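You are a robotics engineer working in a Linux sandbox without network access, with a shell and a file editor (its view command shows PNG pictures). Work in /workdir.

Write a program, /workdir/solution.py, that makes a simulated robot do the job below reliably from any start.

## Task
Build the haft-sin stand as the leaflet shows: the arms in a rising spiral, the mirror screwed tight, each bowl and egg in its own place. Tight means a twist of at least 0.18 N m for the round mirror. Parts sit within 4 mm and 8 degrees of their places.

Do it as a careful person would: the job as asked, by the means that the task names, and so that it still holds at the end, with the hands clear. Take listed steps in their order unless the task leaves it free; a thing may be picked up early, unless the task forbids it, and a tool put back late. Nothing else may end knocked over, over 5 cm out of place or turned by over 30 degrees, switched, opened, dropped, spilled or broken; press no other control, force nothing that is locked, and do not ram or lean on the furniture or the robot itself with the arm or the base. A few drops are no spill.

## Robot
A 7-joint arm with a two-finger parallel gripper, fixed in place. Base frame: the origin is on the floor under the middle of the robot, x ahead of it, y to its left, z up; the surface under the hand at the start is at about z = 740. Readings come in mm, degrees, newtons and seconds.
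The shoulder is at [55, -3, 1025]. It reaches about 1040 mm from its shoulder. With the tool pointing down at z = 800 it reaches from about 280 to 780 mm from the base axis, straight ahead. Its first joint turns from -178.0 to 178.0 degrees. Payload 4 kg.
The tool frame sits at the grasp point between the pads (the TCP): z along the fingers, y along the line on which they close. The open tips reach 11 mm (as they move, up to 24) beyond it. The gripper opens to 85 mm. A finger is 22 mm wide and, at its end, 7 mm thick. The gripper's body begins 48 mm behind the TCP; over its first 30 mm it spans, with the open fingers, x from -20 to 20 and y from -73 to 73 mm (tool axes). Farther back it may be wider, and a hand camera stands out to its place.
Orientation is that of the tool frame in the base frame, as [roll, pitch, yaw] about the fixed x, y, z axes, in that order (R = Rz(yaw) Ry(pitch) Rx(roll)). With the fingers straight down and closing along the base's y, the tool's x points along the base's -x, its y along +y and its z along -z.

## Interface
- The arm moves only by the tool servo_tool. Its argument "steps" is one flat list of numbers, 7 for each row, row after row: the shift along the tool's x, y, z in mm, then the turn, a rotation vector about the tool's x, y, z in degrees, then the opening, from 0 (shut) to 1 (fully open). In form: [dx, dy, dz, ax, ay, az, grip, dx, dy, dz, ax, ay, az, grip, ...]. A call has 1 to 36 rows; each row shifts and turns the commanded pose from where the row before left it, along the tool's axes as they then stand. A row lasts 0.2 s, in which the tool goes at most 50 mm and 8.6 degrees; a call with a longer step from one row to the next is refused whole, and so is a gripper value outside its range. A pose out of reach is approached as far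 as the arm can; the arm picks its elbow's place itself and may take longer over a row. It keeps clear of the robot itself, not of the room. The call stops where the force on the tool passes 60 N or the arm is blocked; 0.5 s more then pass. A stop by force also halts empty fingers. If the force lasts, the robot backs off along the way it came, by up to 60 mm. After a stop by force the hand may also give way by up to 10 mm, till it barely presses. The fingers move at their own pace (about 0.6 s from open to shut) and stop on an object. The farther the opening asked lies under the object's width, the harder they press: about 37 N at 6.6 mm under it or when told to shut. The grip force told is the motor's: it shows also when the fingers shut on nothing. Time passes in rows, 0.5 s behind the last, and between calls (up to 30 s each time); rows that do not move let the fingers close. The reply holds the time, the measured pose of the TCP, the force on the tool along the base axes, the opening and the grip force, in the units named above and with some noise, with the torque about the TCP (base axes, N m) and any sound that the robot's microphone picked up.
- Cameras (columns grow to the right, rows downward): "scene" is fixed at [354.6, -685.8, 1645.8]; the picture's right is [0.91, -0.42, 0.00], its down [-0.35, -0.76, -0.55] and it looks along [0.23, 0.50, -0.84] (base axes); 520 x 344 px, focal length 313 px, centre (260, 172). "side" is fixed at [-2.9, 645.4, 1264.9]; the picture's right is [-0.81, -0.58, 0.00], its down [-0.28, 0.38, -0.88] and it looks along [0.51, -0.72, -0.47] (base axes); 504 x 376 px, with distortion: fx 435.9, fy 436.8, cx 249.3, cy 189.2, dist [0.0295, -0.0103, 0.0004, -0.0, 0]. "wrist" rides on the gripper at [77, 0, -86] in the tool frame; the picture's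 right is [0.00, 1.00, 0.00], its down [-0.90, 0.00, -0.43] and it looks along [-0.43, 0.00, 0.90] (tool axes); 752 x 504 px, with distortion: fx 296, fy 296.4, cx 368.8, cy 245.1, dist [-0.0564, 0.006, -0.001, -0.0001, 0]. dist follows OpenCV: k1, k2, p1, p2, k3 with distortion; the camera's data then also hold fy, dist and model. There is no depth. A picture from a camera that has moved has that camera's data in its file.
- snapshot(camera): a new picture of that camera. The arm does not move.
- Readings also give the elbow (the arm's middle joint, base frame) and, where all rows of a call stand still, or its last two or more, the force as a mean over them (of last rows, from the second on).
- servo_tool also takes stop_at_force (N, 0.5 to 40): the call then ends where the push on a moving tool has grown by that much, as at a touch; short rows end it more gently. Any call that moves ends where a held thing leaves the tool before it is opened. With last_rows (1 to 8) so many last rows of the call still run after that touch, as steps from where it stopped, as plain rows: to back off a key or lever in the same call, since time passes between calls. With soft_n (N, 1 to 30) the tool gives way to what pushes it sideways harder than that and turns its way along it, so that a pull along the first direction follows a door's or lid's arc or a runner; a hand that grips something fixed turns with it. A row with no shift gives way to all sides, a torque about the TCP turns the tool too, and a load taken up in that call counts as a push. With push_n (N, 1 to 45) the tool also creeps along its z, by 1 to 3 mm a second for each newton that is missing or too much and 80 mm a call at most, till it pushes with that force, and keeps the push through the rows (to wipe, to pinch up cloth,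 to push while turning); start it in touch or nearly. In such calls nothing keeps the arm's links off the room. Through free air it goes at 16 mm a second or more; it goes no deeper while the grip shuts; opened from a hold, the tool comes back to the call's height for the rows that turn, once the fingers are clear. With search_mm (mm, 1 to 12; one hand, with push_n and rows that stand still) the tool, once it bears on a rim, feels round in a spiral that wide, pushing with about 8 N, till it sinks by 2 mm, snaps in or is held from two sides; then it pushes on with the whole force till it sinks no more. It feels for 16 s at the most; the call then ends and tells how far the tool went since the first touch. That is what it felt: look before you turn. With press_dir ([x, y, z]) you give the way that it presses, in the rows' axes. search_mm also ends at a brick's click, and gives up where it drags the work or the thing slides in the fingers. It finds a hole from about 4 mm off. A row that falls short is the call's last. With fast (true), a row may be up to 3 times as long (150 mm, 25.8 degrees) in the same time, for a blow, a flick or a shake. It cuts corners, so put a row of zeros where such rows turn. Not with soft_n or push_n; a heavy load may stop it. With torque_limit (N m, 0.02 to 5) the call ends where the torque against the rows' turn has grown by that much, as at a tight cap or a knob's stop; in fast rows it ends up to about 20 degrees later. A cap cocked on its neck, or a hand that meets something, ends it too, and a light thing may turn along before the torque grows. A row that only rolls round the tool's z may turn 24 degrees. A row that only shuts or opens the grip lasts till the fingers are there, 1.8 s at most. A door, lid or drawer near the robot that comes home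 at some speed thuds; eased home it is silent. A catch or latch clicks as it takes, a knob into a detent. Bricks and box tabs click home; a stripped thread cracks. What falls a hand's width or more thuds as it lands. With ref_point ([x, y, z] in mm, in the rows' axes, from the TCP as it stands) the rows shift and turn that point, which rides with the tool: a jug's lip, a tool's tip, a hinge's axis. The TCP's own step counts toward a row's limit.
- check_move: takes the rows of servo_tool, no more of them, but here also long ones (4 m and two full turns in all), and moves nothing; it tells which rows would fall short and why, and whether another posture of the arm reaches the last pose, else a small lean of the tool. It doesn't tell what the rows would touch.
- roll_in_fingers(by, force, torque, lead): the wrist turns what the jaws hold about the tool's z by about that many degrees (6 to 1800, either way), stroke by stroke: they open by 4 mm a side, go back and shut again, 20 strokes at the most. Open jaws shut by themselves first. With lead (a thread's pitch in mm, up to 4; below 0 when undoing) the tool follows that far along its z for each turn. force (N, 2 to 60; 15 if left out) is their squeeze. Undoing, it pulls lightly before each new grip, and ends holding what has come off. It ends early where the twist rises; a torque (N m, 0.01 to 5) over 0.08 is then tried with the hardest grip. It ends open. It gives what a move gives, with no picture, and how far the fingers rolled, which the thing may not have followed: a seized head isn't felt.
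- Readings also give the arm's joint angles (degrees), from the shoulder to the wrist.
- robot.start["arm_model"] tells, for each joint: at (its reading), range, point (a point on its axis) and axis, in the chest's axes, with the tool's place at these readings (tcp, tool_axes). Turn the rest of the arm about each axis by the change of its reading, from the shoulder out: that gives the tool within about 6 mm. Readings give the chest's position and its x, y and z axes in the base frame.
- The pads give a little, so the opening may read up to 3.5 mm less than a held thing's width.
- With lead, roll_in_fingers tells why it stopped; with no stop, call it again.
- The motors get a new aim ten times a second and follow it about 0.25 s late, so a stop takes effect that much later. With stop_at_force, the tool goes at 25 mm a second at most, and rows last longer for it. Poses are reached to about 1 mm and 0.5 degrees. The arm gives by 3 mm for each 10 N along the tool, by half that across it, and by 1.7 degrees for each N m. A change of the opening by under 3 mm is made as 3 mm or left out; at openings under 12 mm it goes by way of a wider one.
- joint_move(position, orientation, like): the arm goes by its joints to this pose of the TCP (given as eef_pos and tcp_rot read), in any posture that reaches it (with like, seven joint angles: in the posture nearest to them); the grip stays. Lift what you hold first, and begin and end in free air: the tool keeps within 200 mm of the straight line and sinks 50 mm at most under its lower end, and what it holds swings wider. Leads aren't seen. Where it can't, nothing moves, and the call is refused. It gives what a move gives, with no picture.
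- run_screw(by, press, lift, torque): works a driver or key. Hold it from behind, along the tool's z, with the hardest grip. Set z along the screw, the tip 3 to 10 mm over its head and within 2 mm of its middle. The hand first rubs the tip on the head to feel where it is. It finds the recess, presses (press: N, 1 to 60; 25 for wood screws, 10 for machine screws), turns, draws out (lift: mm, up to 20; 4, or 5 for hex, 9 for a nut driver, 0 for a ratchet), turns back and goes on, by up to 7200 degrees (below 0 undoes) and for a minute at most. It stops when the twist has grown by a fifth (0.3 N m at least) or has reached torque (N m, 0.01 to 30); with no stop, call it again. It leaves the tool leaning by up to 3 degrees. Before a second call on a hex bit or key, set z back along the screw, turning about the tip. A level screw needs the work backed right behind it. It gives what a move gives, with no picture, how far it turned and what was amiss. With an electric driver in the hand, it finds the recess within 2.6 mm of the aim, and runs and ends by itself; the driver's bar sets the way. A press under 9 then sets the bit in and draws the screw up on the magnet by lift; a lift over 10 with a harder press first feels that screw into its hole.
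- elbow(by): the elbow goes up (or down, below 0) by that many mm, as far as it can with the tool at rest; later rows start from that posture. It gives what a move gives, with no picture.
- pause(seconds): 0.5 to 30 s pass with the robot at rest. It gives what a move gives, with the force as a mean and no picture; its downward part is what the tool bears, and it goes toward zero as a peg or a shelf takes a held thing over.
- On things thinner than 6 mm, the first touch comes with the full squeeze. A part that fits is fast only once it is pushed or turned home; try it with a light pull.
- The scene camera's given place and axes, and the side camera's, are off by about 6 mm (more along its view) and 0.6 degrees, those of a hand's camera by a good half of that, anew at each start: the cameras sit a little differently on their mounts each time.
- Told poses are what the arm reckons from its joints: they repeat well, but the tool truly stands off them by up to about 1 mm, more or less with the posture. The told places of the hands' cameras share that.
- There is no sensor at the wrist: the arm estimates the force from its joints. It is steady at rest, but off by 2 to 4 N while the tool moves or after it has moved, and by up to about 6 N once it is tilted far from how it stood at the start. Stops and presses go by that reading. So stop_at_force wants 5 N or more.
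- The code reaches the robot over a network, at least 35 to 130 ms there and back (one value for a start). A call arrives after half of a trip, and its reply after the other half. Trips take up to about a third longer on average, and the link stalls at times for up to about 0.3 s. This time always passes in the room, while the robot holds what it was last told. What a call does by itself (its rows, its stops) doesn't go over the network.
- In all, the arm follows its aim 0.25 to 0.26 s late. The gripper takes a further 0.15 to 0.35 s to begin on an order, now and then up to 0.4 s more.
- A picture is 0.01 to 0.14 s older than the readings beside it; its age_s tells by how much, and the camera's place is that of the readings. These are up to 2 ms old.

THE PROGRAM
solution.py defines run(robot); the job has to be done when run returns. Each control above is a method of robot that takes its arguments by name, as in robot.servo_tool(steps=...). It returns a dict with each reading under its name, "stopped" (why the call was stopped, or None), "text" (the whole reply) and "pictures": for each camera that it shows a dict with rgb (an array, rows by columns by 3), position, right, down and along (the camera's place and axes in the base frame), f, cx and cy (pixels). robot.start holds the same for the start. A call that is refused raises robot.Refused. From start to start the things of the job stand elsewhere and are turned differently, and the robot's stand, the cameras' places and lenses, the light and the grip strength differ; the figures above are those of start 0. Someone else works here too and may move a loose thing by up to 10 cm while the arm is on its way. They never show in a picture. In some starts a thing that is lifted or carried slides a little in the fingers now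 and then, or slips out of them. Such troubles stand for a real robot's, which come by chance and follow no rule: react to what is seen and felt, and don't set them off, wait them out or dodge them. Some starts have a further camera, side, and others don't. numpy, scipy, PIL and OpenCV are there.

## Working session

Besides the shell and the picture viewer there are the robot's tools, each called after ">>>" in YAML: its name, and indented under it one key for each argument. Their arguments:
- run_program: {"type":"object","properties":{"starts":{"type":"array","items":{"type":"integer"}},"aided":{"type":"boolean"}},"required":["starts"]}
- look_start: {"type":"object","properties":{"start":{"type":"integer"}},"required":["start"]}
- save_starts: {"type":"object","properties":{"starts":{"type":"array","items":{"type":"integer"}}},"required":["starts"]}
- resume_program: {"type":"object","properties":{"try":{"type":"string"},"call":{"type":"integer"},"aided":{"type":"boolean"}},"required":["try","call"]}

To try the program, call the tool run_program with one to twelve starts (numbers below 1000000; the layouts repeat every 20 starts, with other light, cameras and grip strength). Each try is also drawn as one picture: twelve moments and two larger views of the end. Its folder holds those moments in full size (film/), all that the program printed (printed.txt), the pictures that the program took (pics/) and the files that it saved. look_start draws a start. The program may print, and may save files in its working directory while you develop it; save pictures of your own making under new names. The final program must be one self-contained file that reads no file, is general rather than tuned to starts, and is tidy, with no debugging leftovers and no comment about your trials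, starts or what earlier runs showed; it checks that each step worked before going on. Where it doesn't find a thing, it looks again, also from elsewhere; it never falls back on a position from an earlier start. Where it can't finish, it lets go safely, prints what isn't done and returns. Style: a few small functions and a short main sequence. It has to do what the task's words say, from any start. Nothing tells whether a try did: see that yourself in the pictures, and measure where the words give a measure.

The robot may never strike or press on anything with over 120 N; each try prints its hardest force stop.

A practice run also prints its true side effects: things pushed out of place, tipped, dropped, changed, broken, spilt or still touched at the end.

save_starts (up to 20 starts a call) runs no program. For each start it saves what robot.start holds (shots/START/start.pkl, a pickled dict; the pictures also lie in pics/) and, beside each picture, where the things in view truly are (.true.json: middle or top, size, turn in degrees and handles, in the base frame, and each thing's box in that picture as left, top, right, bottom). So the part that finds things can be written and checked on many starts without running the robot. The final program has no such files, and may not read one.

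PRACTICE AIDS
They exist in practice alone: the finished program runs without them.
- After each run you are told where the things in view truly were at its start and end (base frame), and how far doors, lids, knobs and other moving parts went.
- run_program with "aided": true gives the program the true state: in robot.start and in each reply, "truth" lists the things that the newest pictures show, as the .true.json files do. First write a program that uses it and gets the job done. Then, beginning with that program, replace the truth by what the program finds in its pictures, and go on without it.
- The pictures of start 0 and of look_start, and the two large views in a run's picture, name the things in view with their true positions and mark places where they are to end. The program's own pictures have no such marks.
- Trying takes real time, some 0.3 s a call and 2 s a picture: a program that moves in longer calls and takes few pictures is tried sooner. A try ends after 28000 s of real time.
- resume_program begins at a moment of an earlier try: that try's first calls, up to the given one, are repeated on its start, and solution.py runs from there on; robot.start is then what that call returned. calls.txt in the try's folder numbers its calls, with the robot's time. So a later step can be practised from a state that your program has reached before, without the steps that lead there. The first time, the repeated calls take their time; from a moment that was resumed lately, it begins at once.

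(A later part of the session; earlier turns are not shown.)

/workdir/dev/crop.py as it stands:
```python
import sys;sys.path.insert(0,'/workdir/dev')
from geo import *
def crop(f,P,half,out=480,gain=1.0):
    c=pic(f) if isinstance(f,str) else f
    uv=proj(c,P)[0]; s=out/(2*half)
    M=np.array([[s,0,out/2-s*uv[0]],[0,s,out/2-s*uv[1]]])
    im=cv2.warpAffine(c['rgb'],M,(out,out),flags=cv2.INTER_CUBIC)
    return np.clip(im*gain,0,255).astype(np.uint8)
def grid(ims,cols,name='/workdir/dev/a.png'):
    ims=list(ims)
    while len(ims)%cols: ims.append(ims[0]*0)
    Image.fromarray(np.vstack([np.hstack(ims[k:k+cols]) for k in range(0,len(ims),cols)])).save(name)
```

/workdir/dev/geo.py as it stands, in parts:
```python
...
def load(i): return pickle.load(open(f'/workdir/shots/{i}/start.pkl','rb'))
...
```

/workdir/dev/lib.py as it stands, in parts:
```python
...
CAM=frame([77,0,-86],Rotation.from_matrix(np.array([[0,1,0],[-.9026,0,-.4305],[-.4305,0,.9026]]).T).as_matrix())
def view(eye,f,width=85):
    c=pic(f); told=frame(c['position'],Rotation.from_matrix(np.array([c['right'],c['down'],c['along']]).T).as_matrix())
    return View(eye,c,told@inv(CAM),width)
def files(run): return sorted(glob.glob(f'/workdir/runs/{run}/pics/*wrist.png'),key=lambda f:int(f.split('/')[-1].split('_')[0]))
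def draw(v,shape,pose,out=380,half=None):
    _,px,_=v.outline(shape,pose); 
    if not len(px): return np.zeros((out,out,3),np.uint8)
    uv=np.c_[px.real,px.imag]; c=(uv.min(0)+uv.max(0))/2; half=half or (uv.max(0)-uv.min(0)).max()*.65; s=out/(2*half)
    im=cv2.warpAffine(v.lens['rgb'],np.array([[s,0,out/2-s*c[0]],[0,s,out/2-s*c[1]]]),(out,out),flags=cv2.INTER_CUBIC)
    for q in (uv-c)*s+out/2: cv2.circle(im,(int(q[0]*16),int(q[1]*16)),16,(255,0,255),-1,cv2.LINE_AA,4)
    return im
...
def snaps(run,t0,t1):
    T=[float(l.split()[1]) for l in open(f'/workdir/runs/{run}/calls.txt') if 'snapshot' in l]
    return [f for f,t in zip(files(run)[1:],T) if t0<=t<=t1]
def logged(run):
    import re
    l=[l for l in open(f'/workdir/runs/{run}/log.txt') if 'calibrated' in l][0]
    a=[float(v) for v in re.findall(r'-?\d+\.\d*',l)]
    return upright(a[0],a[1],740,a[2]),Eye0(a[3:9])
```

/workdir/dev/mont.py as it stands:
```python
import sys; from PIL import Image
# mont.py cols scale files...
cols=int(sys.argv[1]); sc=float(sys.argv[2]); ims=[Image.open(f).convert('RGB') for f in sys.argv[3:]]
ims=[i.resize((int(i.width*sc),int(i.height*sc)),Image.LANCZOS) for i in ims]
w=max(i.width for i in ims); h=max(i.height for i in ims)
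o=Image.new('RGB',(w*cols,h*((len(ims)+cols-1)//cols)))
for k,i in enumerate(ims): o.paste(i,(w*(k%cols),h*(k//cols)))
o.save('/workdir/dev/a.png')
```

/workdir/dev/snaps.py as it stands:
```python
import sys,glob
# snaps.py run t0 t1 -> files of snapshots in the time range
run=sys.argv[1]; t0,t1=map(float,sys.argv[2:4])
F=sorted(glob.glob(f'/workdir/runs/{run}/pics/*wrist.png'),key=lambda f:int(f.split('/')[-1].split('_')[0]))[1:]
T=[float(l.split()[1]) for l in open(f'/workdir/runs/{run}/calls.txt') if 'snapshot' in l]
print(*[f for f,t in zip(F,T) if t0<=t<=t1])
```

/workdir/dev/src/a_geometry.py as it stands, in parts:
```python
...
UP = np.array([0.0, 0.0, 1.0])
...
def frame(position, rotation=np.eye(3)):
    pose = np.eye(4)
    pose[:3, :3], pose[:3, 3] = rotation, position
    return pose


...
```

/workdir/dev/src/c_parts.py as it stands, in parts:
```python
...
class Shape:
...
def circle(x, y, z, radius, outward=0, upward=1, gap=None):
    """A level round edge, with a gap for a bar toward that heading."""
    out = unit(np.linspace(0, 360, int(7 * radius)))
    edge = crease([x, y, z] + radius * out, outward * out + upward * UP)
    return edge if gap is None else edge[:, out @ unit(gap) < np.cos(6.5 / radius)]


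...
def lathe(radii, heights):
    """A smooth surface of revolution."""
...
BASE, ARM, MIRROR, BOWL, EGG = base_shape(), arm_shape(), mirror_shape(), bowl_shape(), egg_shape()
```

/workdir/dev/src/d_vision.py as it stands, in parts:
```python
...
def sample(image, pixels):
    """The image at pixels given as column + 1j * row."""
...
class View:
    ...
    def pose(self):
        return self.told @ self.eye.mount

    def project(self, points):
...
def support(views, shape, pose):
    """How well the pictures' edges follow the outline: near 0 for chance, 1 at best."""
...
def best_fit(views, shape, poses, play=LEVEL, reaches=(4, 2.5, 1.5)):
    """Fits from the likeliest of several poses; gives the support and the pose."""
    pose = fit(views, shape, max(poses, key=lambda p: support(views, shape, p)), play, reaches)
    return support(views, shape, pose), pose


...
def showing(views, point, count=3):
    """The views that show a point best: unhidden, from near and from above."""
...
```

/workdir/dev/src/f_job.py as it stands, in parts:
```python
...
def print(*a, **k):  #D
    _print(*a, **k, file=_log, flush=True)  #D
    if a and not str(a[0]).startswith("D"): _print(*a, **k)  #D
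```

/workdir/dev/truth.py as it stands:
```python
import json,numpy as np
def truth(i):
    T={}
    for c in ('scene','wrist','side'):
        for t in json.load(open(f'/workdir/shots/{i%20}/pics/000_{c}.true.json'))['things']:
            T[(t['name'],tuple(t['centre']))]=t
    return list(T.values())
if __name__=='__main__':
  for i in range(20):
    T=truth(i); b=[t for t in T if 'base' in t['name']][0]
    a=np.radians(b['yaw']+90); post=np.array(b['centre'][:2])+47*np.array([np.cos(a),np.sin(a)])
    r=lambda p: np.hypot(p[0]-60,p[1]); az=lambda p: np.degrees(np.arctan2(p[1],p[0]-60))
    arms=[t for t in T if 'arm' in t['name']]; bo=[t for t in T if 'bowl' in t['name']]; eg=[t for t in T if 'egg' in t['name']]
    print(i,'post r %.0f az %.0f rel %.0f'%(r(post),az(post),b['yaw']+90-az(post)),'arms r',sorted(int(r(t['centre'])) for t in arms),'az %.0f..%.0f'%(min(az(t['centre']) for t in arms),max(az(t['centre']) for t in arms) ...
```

```bash
cd /workdir/dev && python mont.py 3 0.75 $(python snaps.py 031_start9 1325 1342) $(python snaps.py 031_start16 1805 1822) $(python snaps.py 031_start15 1885 1899) $(python snaps.py 031_start11 245 250) $(python snaps.py 031_start11 400 412 | awk '{print $1, $2}'); cat ../runs/031_start11/log.txt | cut -c1-220
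```

```text
D base [0.9 0.9 0.3 0.2 0.3]
D calibrated [ 676.3  118.7 -161. ] [-2.   3.1 -0.6 -0.1  0.3 -0.1] 0.37
D arm 0.76 [ 689.   438.1 -171.6]; D arm 0.75 [590.9 487.5   8.4]; D arm 0.74 [ 517.8  476.7 -171.6]; D arm 0.74 [ 670.8  563.3 -171.7]; D arm 0.73 [419.5 526.    8.4]; D arm 0.73 [ 536.   351.4 -171.7]; D arm 0.71 [437.
D egg 0.9 [ 441.  -299.8    0. ]; D egg 0.87 [ 435.2 -110.6    0. ]; D egg 0.85 [ 436.6 -174.     0. ]; D egg 0.84 [ 438.9 -237.2    0. ]; 
D yellow egg 6; D blue egg 1; D red egg 4; D pink egg 2; 
D uts 0.82 [ 685.1 -196.9    0. ]; D uts 0.79 [ 682.7 -110.4    0. ]; D uts 0.77 [ 593.8 -113.8    0. ]; D uts 0.69 [ 687.4 -284.4    0. ]; D uts 0.66 [ 596.2 -200.6    0. ]; D uts 0.65 [ 599.2 -287.3    0. ]; D uts 0.59
D sprouts 2; D samanu 1; D senjed 5; D garlic 3; D apple 1; D sumac 2; D coins 6; 
D ror 0.62 [ 511.3 -258.6   92.2]; 
D pick an arm 6.2 [791.  45. 774. 180. -20. -36.]
D   locate 0.73 [-1.5  1.   0.1]
D   locate 0.71 [-0.2  0.1 -0. ]
D   grip 10.1 30.9 [ 0.3 -0.2 -0.5 -0.1  0.1  0.2]
D insert [579.  10. 804. 180. -20.   9.] 6.0
D   hold 0.77 [-0.3 -3.3] 0.78 [-0.6 -1.2  0.9] 10.1
D   base 230 0.07 [-0.  0.  0.] 0.21 [-6.3 -2.4  5.7]
Trouble: the base is not where it was
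D time 249.7 [629.1 103.2 923.8] 10.1
D   hold 0.79 [ 0.3 -0. ] 0.79 [ 0.  -1.2  0.8] 10.1
D   lower 0.2 [ 0.3  0.2 -0.1  0.   0.2  0.3] [-0.9, 0.9, -0.9] True
D base 0.89 [  1.  -79.    0.    0.    0.    5.7]
D arm 0.77 [ 689.1  438.2 -171.7]; D arm 0.75 [ 517.9  476.6 -171.7]; D arm 0.74 [591.  487.5   8.4]; D arm 0.74 [ 670.2  562.5 -172. ]; D arm 0.74 [419.5 526.    8.4]; D arm 0.73 [437.8 401.    8.5]; D arm 0.72 [ 536.1 
D egg 0.9 [ 440.8 -299.7    0. ]; D egg 0.85 [ 434.8 -110.5    0. ]; D egg 0.84 [ 436.9 -173.5    0. ]; D egg 0.83 [ 438.9 -236.6    0. ]; 
D yellow egg 7; D blue egg 1; D red egg 5; D pink egg 4; 
D uts 0.83 [ 684.9 -197.3    0. ]; D uts 0.81 [ 682.7 -110.5    0. ]; D uts 0.8 [ 506.3 -116.     0. ]; D uts 0.78 [ 594.2 -113.3    0. ]; D uts 0.7 [ 687.6 -284.5    0. ]; D uts 0.67 [ 596.7 -200.4    0. ]; D uts 0.65 [
D sprouts 1; D samanu 4; D senjed 4; D garlic 4; D apple 5; D sumac 3; D coins 6; 
D ror 0.55 [ 511.4 -258.3   92.8]; 
D pick an arm 6.2 [790.  45. 774. 180. -20. -37.]
D   locate 0.74 [-1.8  0.9  0.3]
D   locate 0.72 [ 0.  -0.   0.1]
D   grip 10.1 31.0 [ 0.  -0.4 -0.2 -0.1  0.3  0.2]
D insert [572.  18. 804. 180. -20.   7.] 6.0
D   hold 0.2 [-0.  -0.7] 0.28 [  1.8 -35.4 -16.1] 10.1
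Trouble: an arm is not held well
D time 404.9 [604.8 173.  923.5] 10.1
D   hold 0.16 [-0.   1.3] 0.24 [  0.8 -38.6 -11.6] 10.1
Not done: an arm is not held well. Not in place: an arm, an arm, an arm, an arm, an arm, an arm, an arm, the mirror, sprouts, samanu, senjed, garlic, apple, sumac, coins, yellow egg, blue egg, red egg, pink egg
D   hold 0.16 [-0.   1.3] 0.27 [  1.  -36.1  -9.2] 10.1
```

View /workdir/dev/a.png

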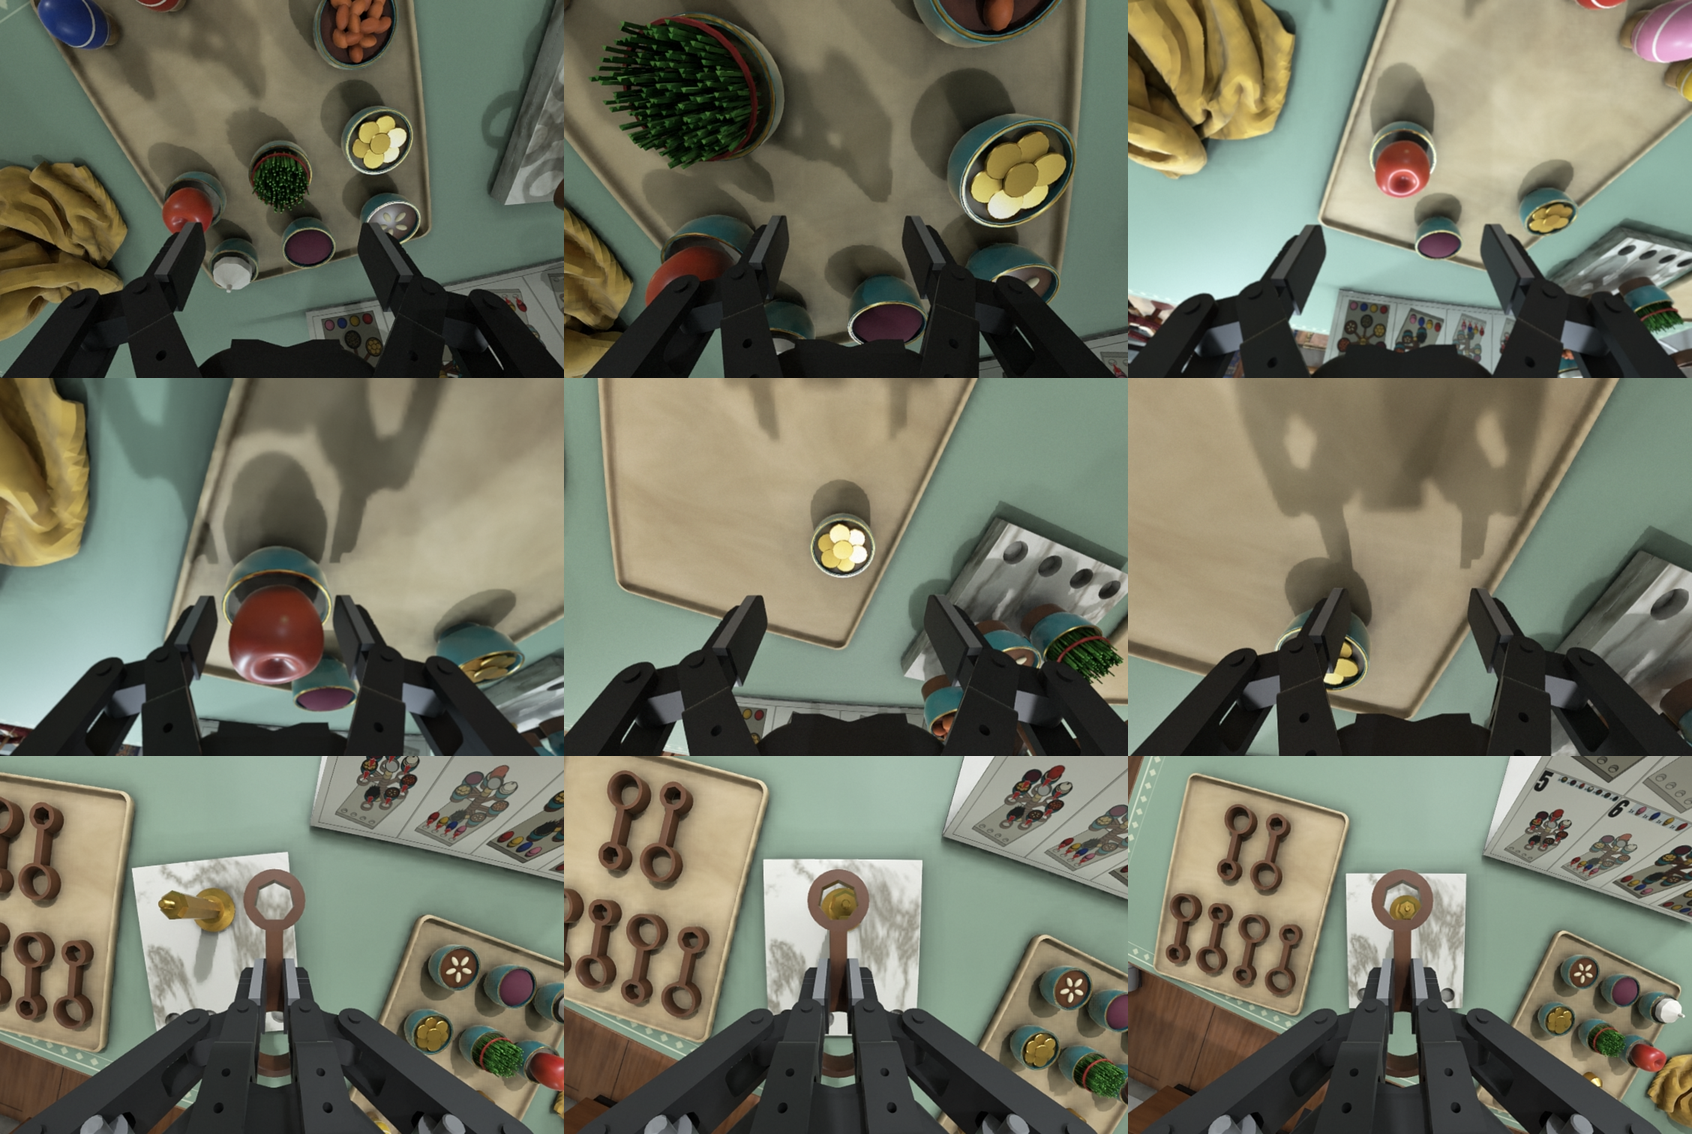

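```bash
cd /workdir/dev && cat > v12.py <<'EOF'
from lib import *
from crop import crop
B,e=logged('031_start7')
F=snaps('031_start7',1880,2100); V=[view(e,f) for f in F]
P=np.array([319,312,755.])
W=showing(V,P,4)
grid([crop(v.lens,P,45,400) for v in W],4)
EOF
python v12.py; for r in ../runs/025_* ../runs/031_*; do echo $r $(awk '/^D pick/{n++} /hold/{s=$0; gsub(/[\[\]]/," "); if ($6-$3>0.08 && $6>0.5) printf "[%d: %s %s %s] ",n,$7,$8,$9}' $r/log.txt); done; awk '$2>1860 && $2<1883' ../runs/031_start7/calls.txt
```

```text
../runs/025_start1
../runs/025_start2
../runs/025_start3 [2: 0.2 -8.3 -1.6]
../runs/025_start4
../runs/025_start5
../runs/025_start6 [2: 0.6 -3.3 0.]
../runs/031_start10
../runs/031_start11
../runs/031_start12
../runs/031_start13 [4: 0.3 -2.9 -0.7] [10: -6.5 -3.8 -7.8] [12: 1.3 -4.9 -0.6]
../runs/031_start14
../runs/031_start15
../runs/031_start16
../runs/031_start7 [5: 0.7 -7. -0.7] [7: -0. -3.7 0.] [9: -5.6 -10.7 -7.6]
../runs/031_start8 [14: -9.3 6.5 15.1]
../runs/031_start9 [2: 0.7 -6.3 0.] [4: 0.3 -5.8 -0.4]
954 1860.1 s servo_tool
955 1861.8 s servo_tool
956 1864.6 s servo_tool
957 1866.2 s joint_move
958 1869.9 s joint_move
959 1873.5 s joint_move
960 1877.1 s joint_move
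961 1880.5 s joint_move
962 1881.7 s servo_tool
963 1882.5 s servo_tool
```

View /workdir/dev/a.png

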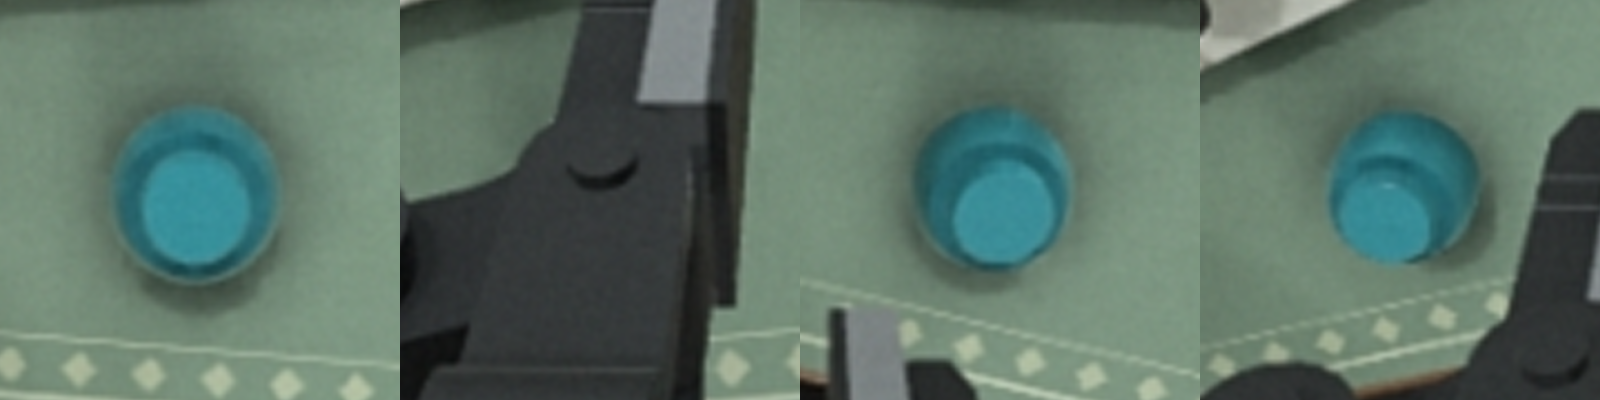

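```bash
cd /workdir && awk '$2>1425 && $2<1446' runs/031_start10/calls.txt; awk '$2>1580 && $2<1597' runs/025_start5/calls.txt; cat > solution.py <<'EOF'
import numpy as np
from scipy.spatial.transform import Rotation
def run(robot):
    r=robot.pause(seconds=1); print(r['eef_pos'],r['tcp_rot'],r['ft_force'],r['ft_torque'],r['grip_width'],r['joint angles'])
    R=Rotation.from_euler('xyz',r['tcp_rot'],degrees=True).as_matrix()
    d=R.T@[0,0,-1.]
    robot.snapshot(camera='wrist'); robot.snapshot(camera='scene')
    for k in range(5):
        r=robot.servo_tool(steps=([*d,0,0,0,66/85]*2))
        print(r['eef_pos'],r['tcp_rot'],r['ft_force'],r['ft_torque'])
        if r['ft_force'][2]>16: break
EOF
```

```text
764 1427.3 s joint_move
765 1429.9 s joint_move
766 1436.1 s servo_tool
767 1437.1 s pause
768 1437.2 s snapshot
769 1438.5 s servo_tool
770 1439.2 s servo_tool
771 1443.8 s servo_tool
772 1445.0 s servo_tool
808 1580.8 s joint_move
809 1587.0 s servo_tool
810 1588.1 s pause
811 1588.2 s snapshot
812 1589.4 s servo_tool
813 1590.2 s servo_tool
814 1595.0 s servo_tool
815 1596.0 s servo_tool
```

>>> resume_program:
  try: "031_start10"
  call: 771

```text
start 10: the program ran to its end; ended at 1435 s after 8 calls; force stops 0; side effects: haftsin bowl1 is still touched; picture: runs/032_start10/film.png
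truly, at the start (base frame, mm): marble base middle [527.0, -11.0, 814.0], turned -101.0 degrees; ring arm middle [387.0, 327.0, 753.0], turned -178.0 degrees; ring arm middle [387.0, 264.0, 753.0], turned 2.0 degrees; ring arm middle [392.0, 201.0, 753.0], turned -178.0 degrees; ring arm middle [383.0, 391.0, 753.0], turned 2.0 degrees; ring arm middle [549.0, 397.0, 753.0], turned -178.0 degrees; ring arm middle [549.0, 334.0, 753.0], turned 2.0 degrees; ring arm middle [554.0, 271.0, 753.0], turned -178.0 degrees; small bowl of garlic middle [584.0, -451.0, 776.0], turned -90.0 degrees; small bowl of wheat sprouts middle [496.0, -365.0, 774.0], turned -90.0 degrees; small bowl of samanu pudding middle [583.0, -278.0, 762.0], turned -90.0 degrees; small bowl of senjed berries middle [407.0, -279.0, 766.0], turned -90.0 degrees; small bowl of apple middle [496.0, -451.0, 776.0], turned -90.0 degrees; small bowl of sumac middle [584.0, -364.0, 766.0], turned -90.0 degrees; small bowl of coins middle [495.0, -278.0, 764.0], turned -90.0 degrees; red painted egg middle [336.0, -397.0, 773.0], turned -90.0 degrees
truly, at the end (base frame, mm): marble base middle [527.0, -11.0, 814.0], turned -101.0 degrees; ring arm middle [533.0, -13.0, 783.0], turned 170.0 degrees; ring arm middle [578.0, -64.0, 811.0], turned -88.0 degrees; ring arm middle [595.0, 19.0, 853.0], turned 64.0 degrees; ring arm middle [619.0, -11.0, 839.0], turned 13.0 degrees; ring arm middle [543.0, -49.0, 797.0], turned -139.0 degrees; ring arm middle [611.0, -47.0, 825.0], turned -37.0 degrees; ring arm middle [557.0, 19.0, 867.0], turned 115.0 degrees; small bowl of garlic middle [584.0, -451.0, 776.0], turned -90.0 degrees; small bowl of wheat sprouts middle [496.0, -6.0, 809.0], turned -48.0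 degrees; small bowl of samanu pudding middle [561.0, -298.0, 762.0], turned -90.0 degrees; small bowl of senjed berries middle [407.0, -279.0, 766.0], turned -90.0 degrees; small bowl of apple middle [496.0, -451.0, 776.0], turned -90.0 degrees; small bowl of sumac middle [584.0, -364.0, 766.0], turned -90.0 degrees; small bowl of coins middle [495.0, -278.0, 764.0], turned -90.0 degrees; red painted egg middle [336.0, -398.0, 773.0], turned -90.0 degrees
[582.7, -277.2, 797.4] [-179.7, 6.1, 140.3] [0.8, -1.2, 2.3] [0.15, 0.01, -0.04] 66.0 [-30.6, 48.9, -6.1, 80.3, 8.8, 45.4, 161.2]
[582.7, -277.2, 797.1] [-179.6, 6.2, 140.3] [-0.4, -0.5, 5.2] [0.09, 0.15, -0.1]
[582.4, -277.9, 796.7] [-179.4, 6.1, 140.2] [-1.1, -0.6, 6.7] [0.04, 0.14, -0.11]
[581.9, -278.5, 795.9] [-179.2, 6.1, 140.1] [-2.4, -0.4, 9.5] [-0.11, 0.3, -0.16]
[581.4, -279.4, 795.2] [-179.0, 6.1, 140.1] [-3.9, -0.3, 11.3] [-0.16, 0.32, -0.15]
[580.6, -280.6, 794.1] [-179.0, 6.0, 140.2] [-4.4, -0.7, 12.4] [-0.24, 0.43, -0.15]
```

```bash
cd /workdir/dev && cat > v13.py <<'EOF'
from lib import *
from crop import crop
run='031_start14'
B,e=logged(run)
T={t['name']:t for t in truth(14)}
ims=[]
F=files(run)[1:]
for name in ('wheat sprouts','garlic','apple','senjed berries'):
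    t=T['small bowl of '+name]; P=np.array([*t['centre'][:2],746.]); print(name,t['size'])
    rows=[]
    for f in F[60:]:
        v=view(e,f); r=v.pose[:3,3]-P-[0,0,30]
        if norm(r)<260 and sample(v.free,v.project(P[None]+[0,0,30]))[0]: rows.append((np.degrees(np.arccos(r[2]/norm(r))),norm(r),f,v))
    rows=[r for r in rows if support([r[3]],BOWL,frame(P))>0.25]
    rows.sort(key=lambda r:r[0]); print([(int(a),int(b)) for a,b,_,_ in rows])
    for r in rows[:1]+rows[-3:]:
        ims.append(crop(r[3].lens,P+[0,0,32],45*296/r[1],400))
    while len(ims)%4: ims.append(ims[0]*0)
grid(ims,4)
EOF
OMP_NUM_THREADS=1 python v13.py
```

```text
wheat sprouts [56.0, 56.0, 57.0]
[(22, 197), (35, 119)]
garlic [56.0, 56.0, 60.0]
[(27, 193), (44, 123)]
apple [56.0, 56.0, 61.0]
[(0, 171), (1, 88), (19, 201), (32, 123), (39, 237), (56, 175), (67, 257)]
senjed berries [56.0, 56.0, 41.0]
[(14, 187), (23, 198), (38, 123)]
```

View /workdir/dev/a.png

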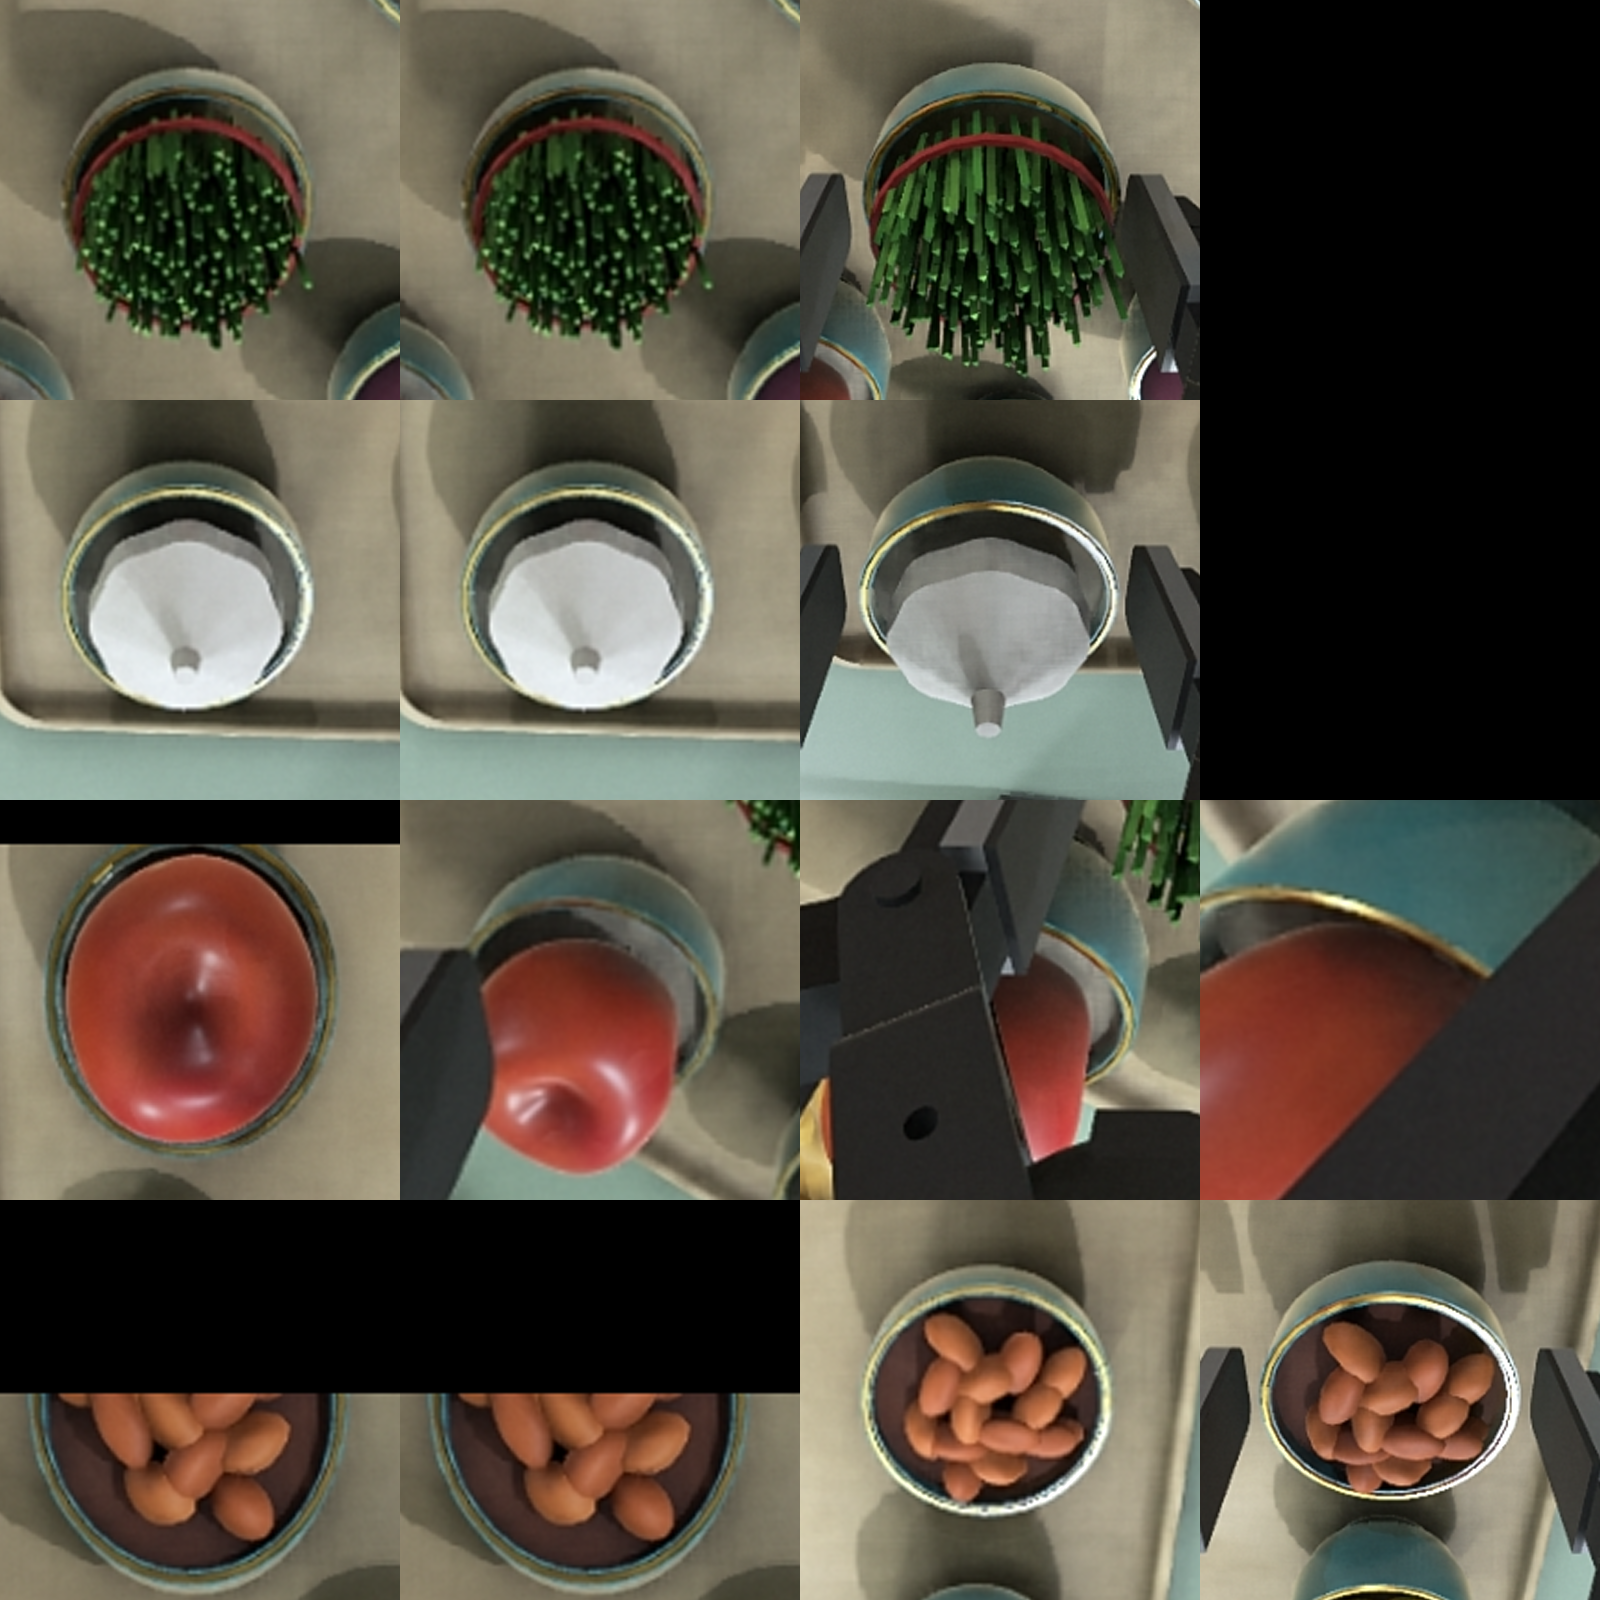

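```bash
cd /workdir/dev && cat > v14.py <<'EOF'
from lib import *
import pickle
from scipy.optimize import minimize
D={}
NAMES={'sprouts':'wheat sprouts','garlic':'garlic','apple':'apple','senjed':'senjed berries','coins':'coins','sumac':'sumac','samanu':'samanu pudding'}
for run in sorted(glob.glob('/workdir/runs/025_*')+glob.glob('/workdir/runs/031_*')):
    run=run.split('/')[-1]; s=int(run.split('start')[1])
    if s in (3,11): continue
    B,e=logged(run); T={t['name']:t for t in truth(s)}
    for f in files(run)[17:]:
        c=json.load(open(f[:-3]+'json'))
        told=frame(c['position'],Rotation.from_matrix(np.array([c['right'],c['down'],c['along']]).T).as_matrix()); tool=told@inv(CAM)
        for n,m in NAMES.items():
            P=np.array([*T['small bowl of '+m]['centre'][:2],746.])
            if norm(tool[:2,3]-P[:2])<9 and tool[2,3]<880: D.setdefault(n,[]).append((run,f,P,85 if tool[2,3]>800 else 66))
pickle.dump(D,open('bowlviews.pkl','wb')); print({k:len(v) for k,v in D.items()})
EOF
OMP_NUM_THREADS=1 python v14.py; cat > v15.py <<'EOF'
from lib import *
import pickle
from scipy.optimize import minimize
D=pickle.load(open('bowlviews.pkl','rb'))
def data(n):
    out=[]
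    for run,f,P,w in D[n]:
        v=view(logged(run)[1],f,w); s,p=best_fit([v],BOWL,[frame(P)],(1,1,0,0,0,0),(2.5,1.5))
        if s>0.35: out.append((v,p))
    print(n,len(out)); return out
def sh(e): return Shape(e,[],[],range(1))
def apple(x):
    R,zc,H,p,k=x; t=np.radians(np.arange(-80,81,5)); c,s=np.cos(t),np.sin(t); z=np.sign(s)*abs(s)**(2/p)
    return lathe(R*c**(2/p)*(1+k*z),zc+H*z)
def opt(n,mk,x0,steps):
    d=data(n)
    f=lambda x:-np.mean([support([v],S,p) for S in [sh(mk(x))] for v,p in d])
    r=minimize(f,x0,method='Nelder-Mead',options=dict(initial_simplex=np.vstack([x0,x0+np.diag(steps)]),maxfev=150)); print(n,r.x,r.fun,f(x0))
    return d,sh(mk(r.x))
ims=[]
for n,mk,x0,st in [('apple',apple,np.array([20.5,43,18,2.5,-.05]),[1,2,2,.4,.08]),
                   ('garlic',lambda x:lathe([x[0],x[1],x[1],x[2],x[3]],[x[4],x[4]+3,x[5],x[5]+3,x[6]]),np.array([17,19.5,17,4,29,40,52.]),[2,1,1.5,2,2,2,2]),
                   ('sprouts',lambda x:circle(0,0,x[1],x[0],1,.6),np.array([24,42.]),[1,2])]:
    d,S=opt(n,mk,x0,st)
    ims+=[draw(v,S,p,300,half=45*296/norm(v.pose[:3,3]-p[:3,3]-30*UP)) for v,p in d[:5]]
grid(ims,5)
EOF
OMP_NUM_THREADS=1 timeout 570 python v15.py
```

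```text
{'sprouts': 24, 'samanu': 25, 'senjed': 26, 'garlic': 26, 'apple': 31, 'sumac': 22, 'coins': 22}
apple 30
apple [20.7  46.32 17.9   3.02  0.06] -0.8032471774495858 -0.45306989604190123
garlic 26
garlic [18.41 19.99 17.81  2.16 31.54 44.   48.06] -0.6837399126473053 -0.3836656736430869
sprouts 20
sprouts [24.39 45.21] -0.6218363394949658 -0.46252164271929186
```

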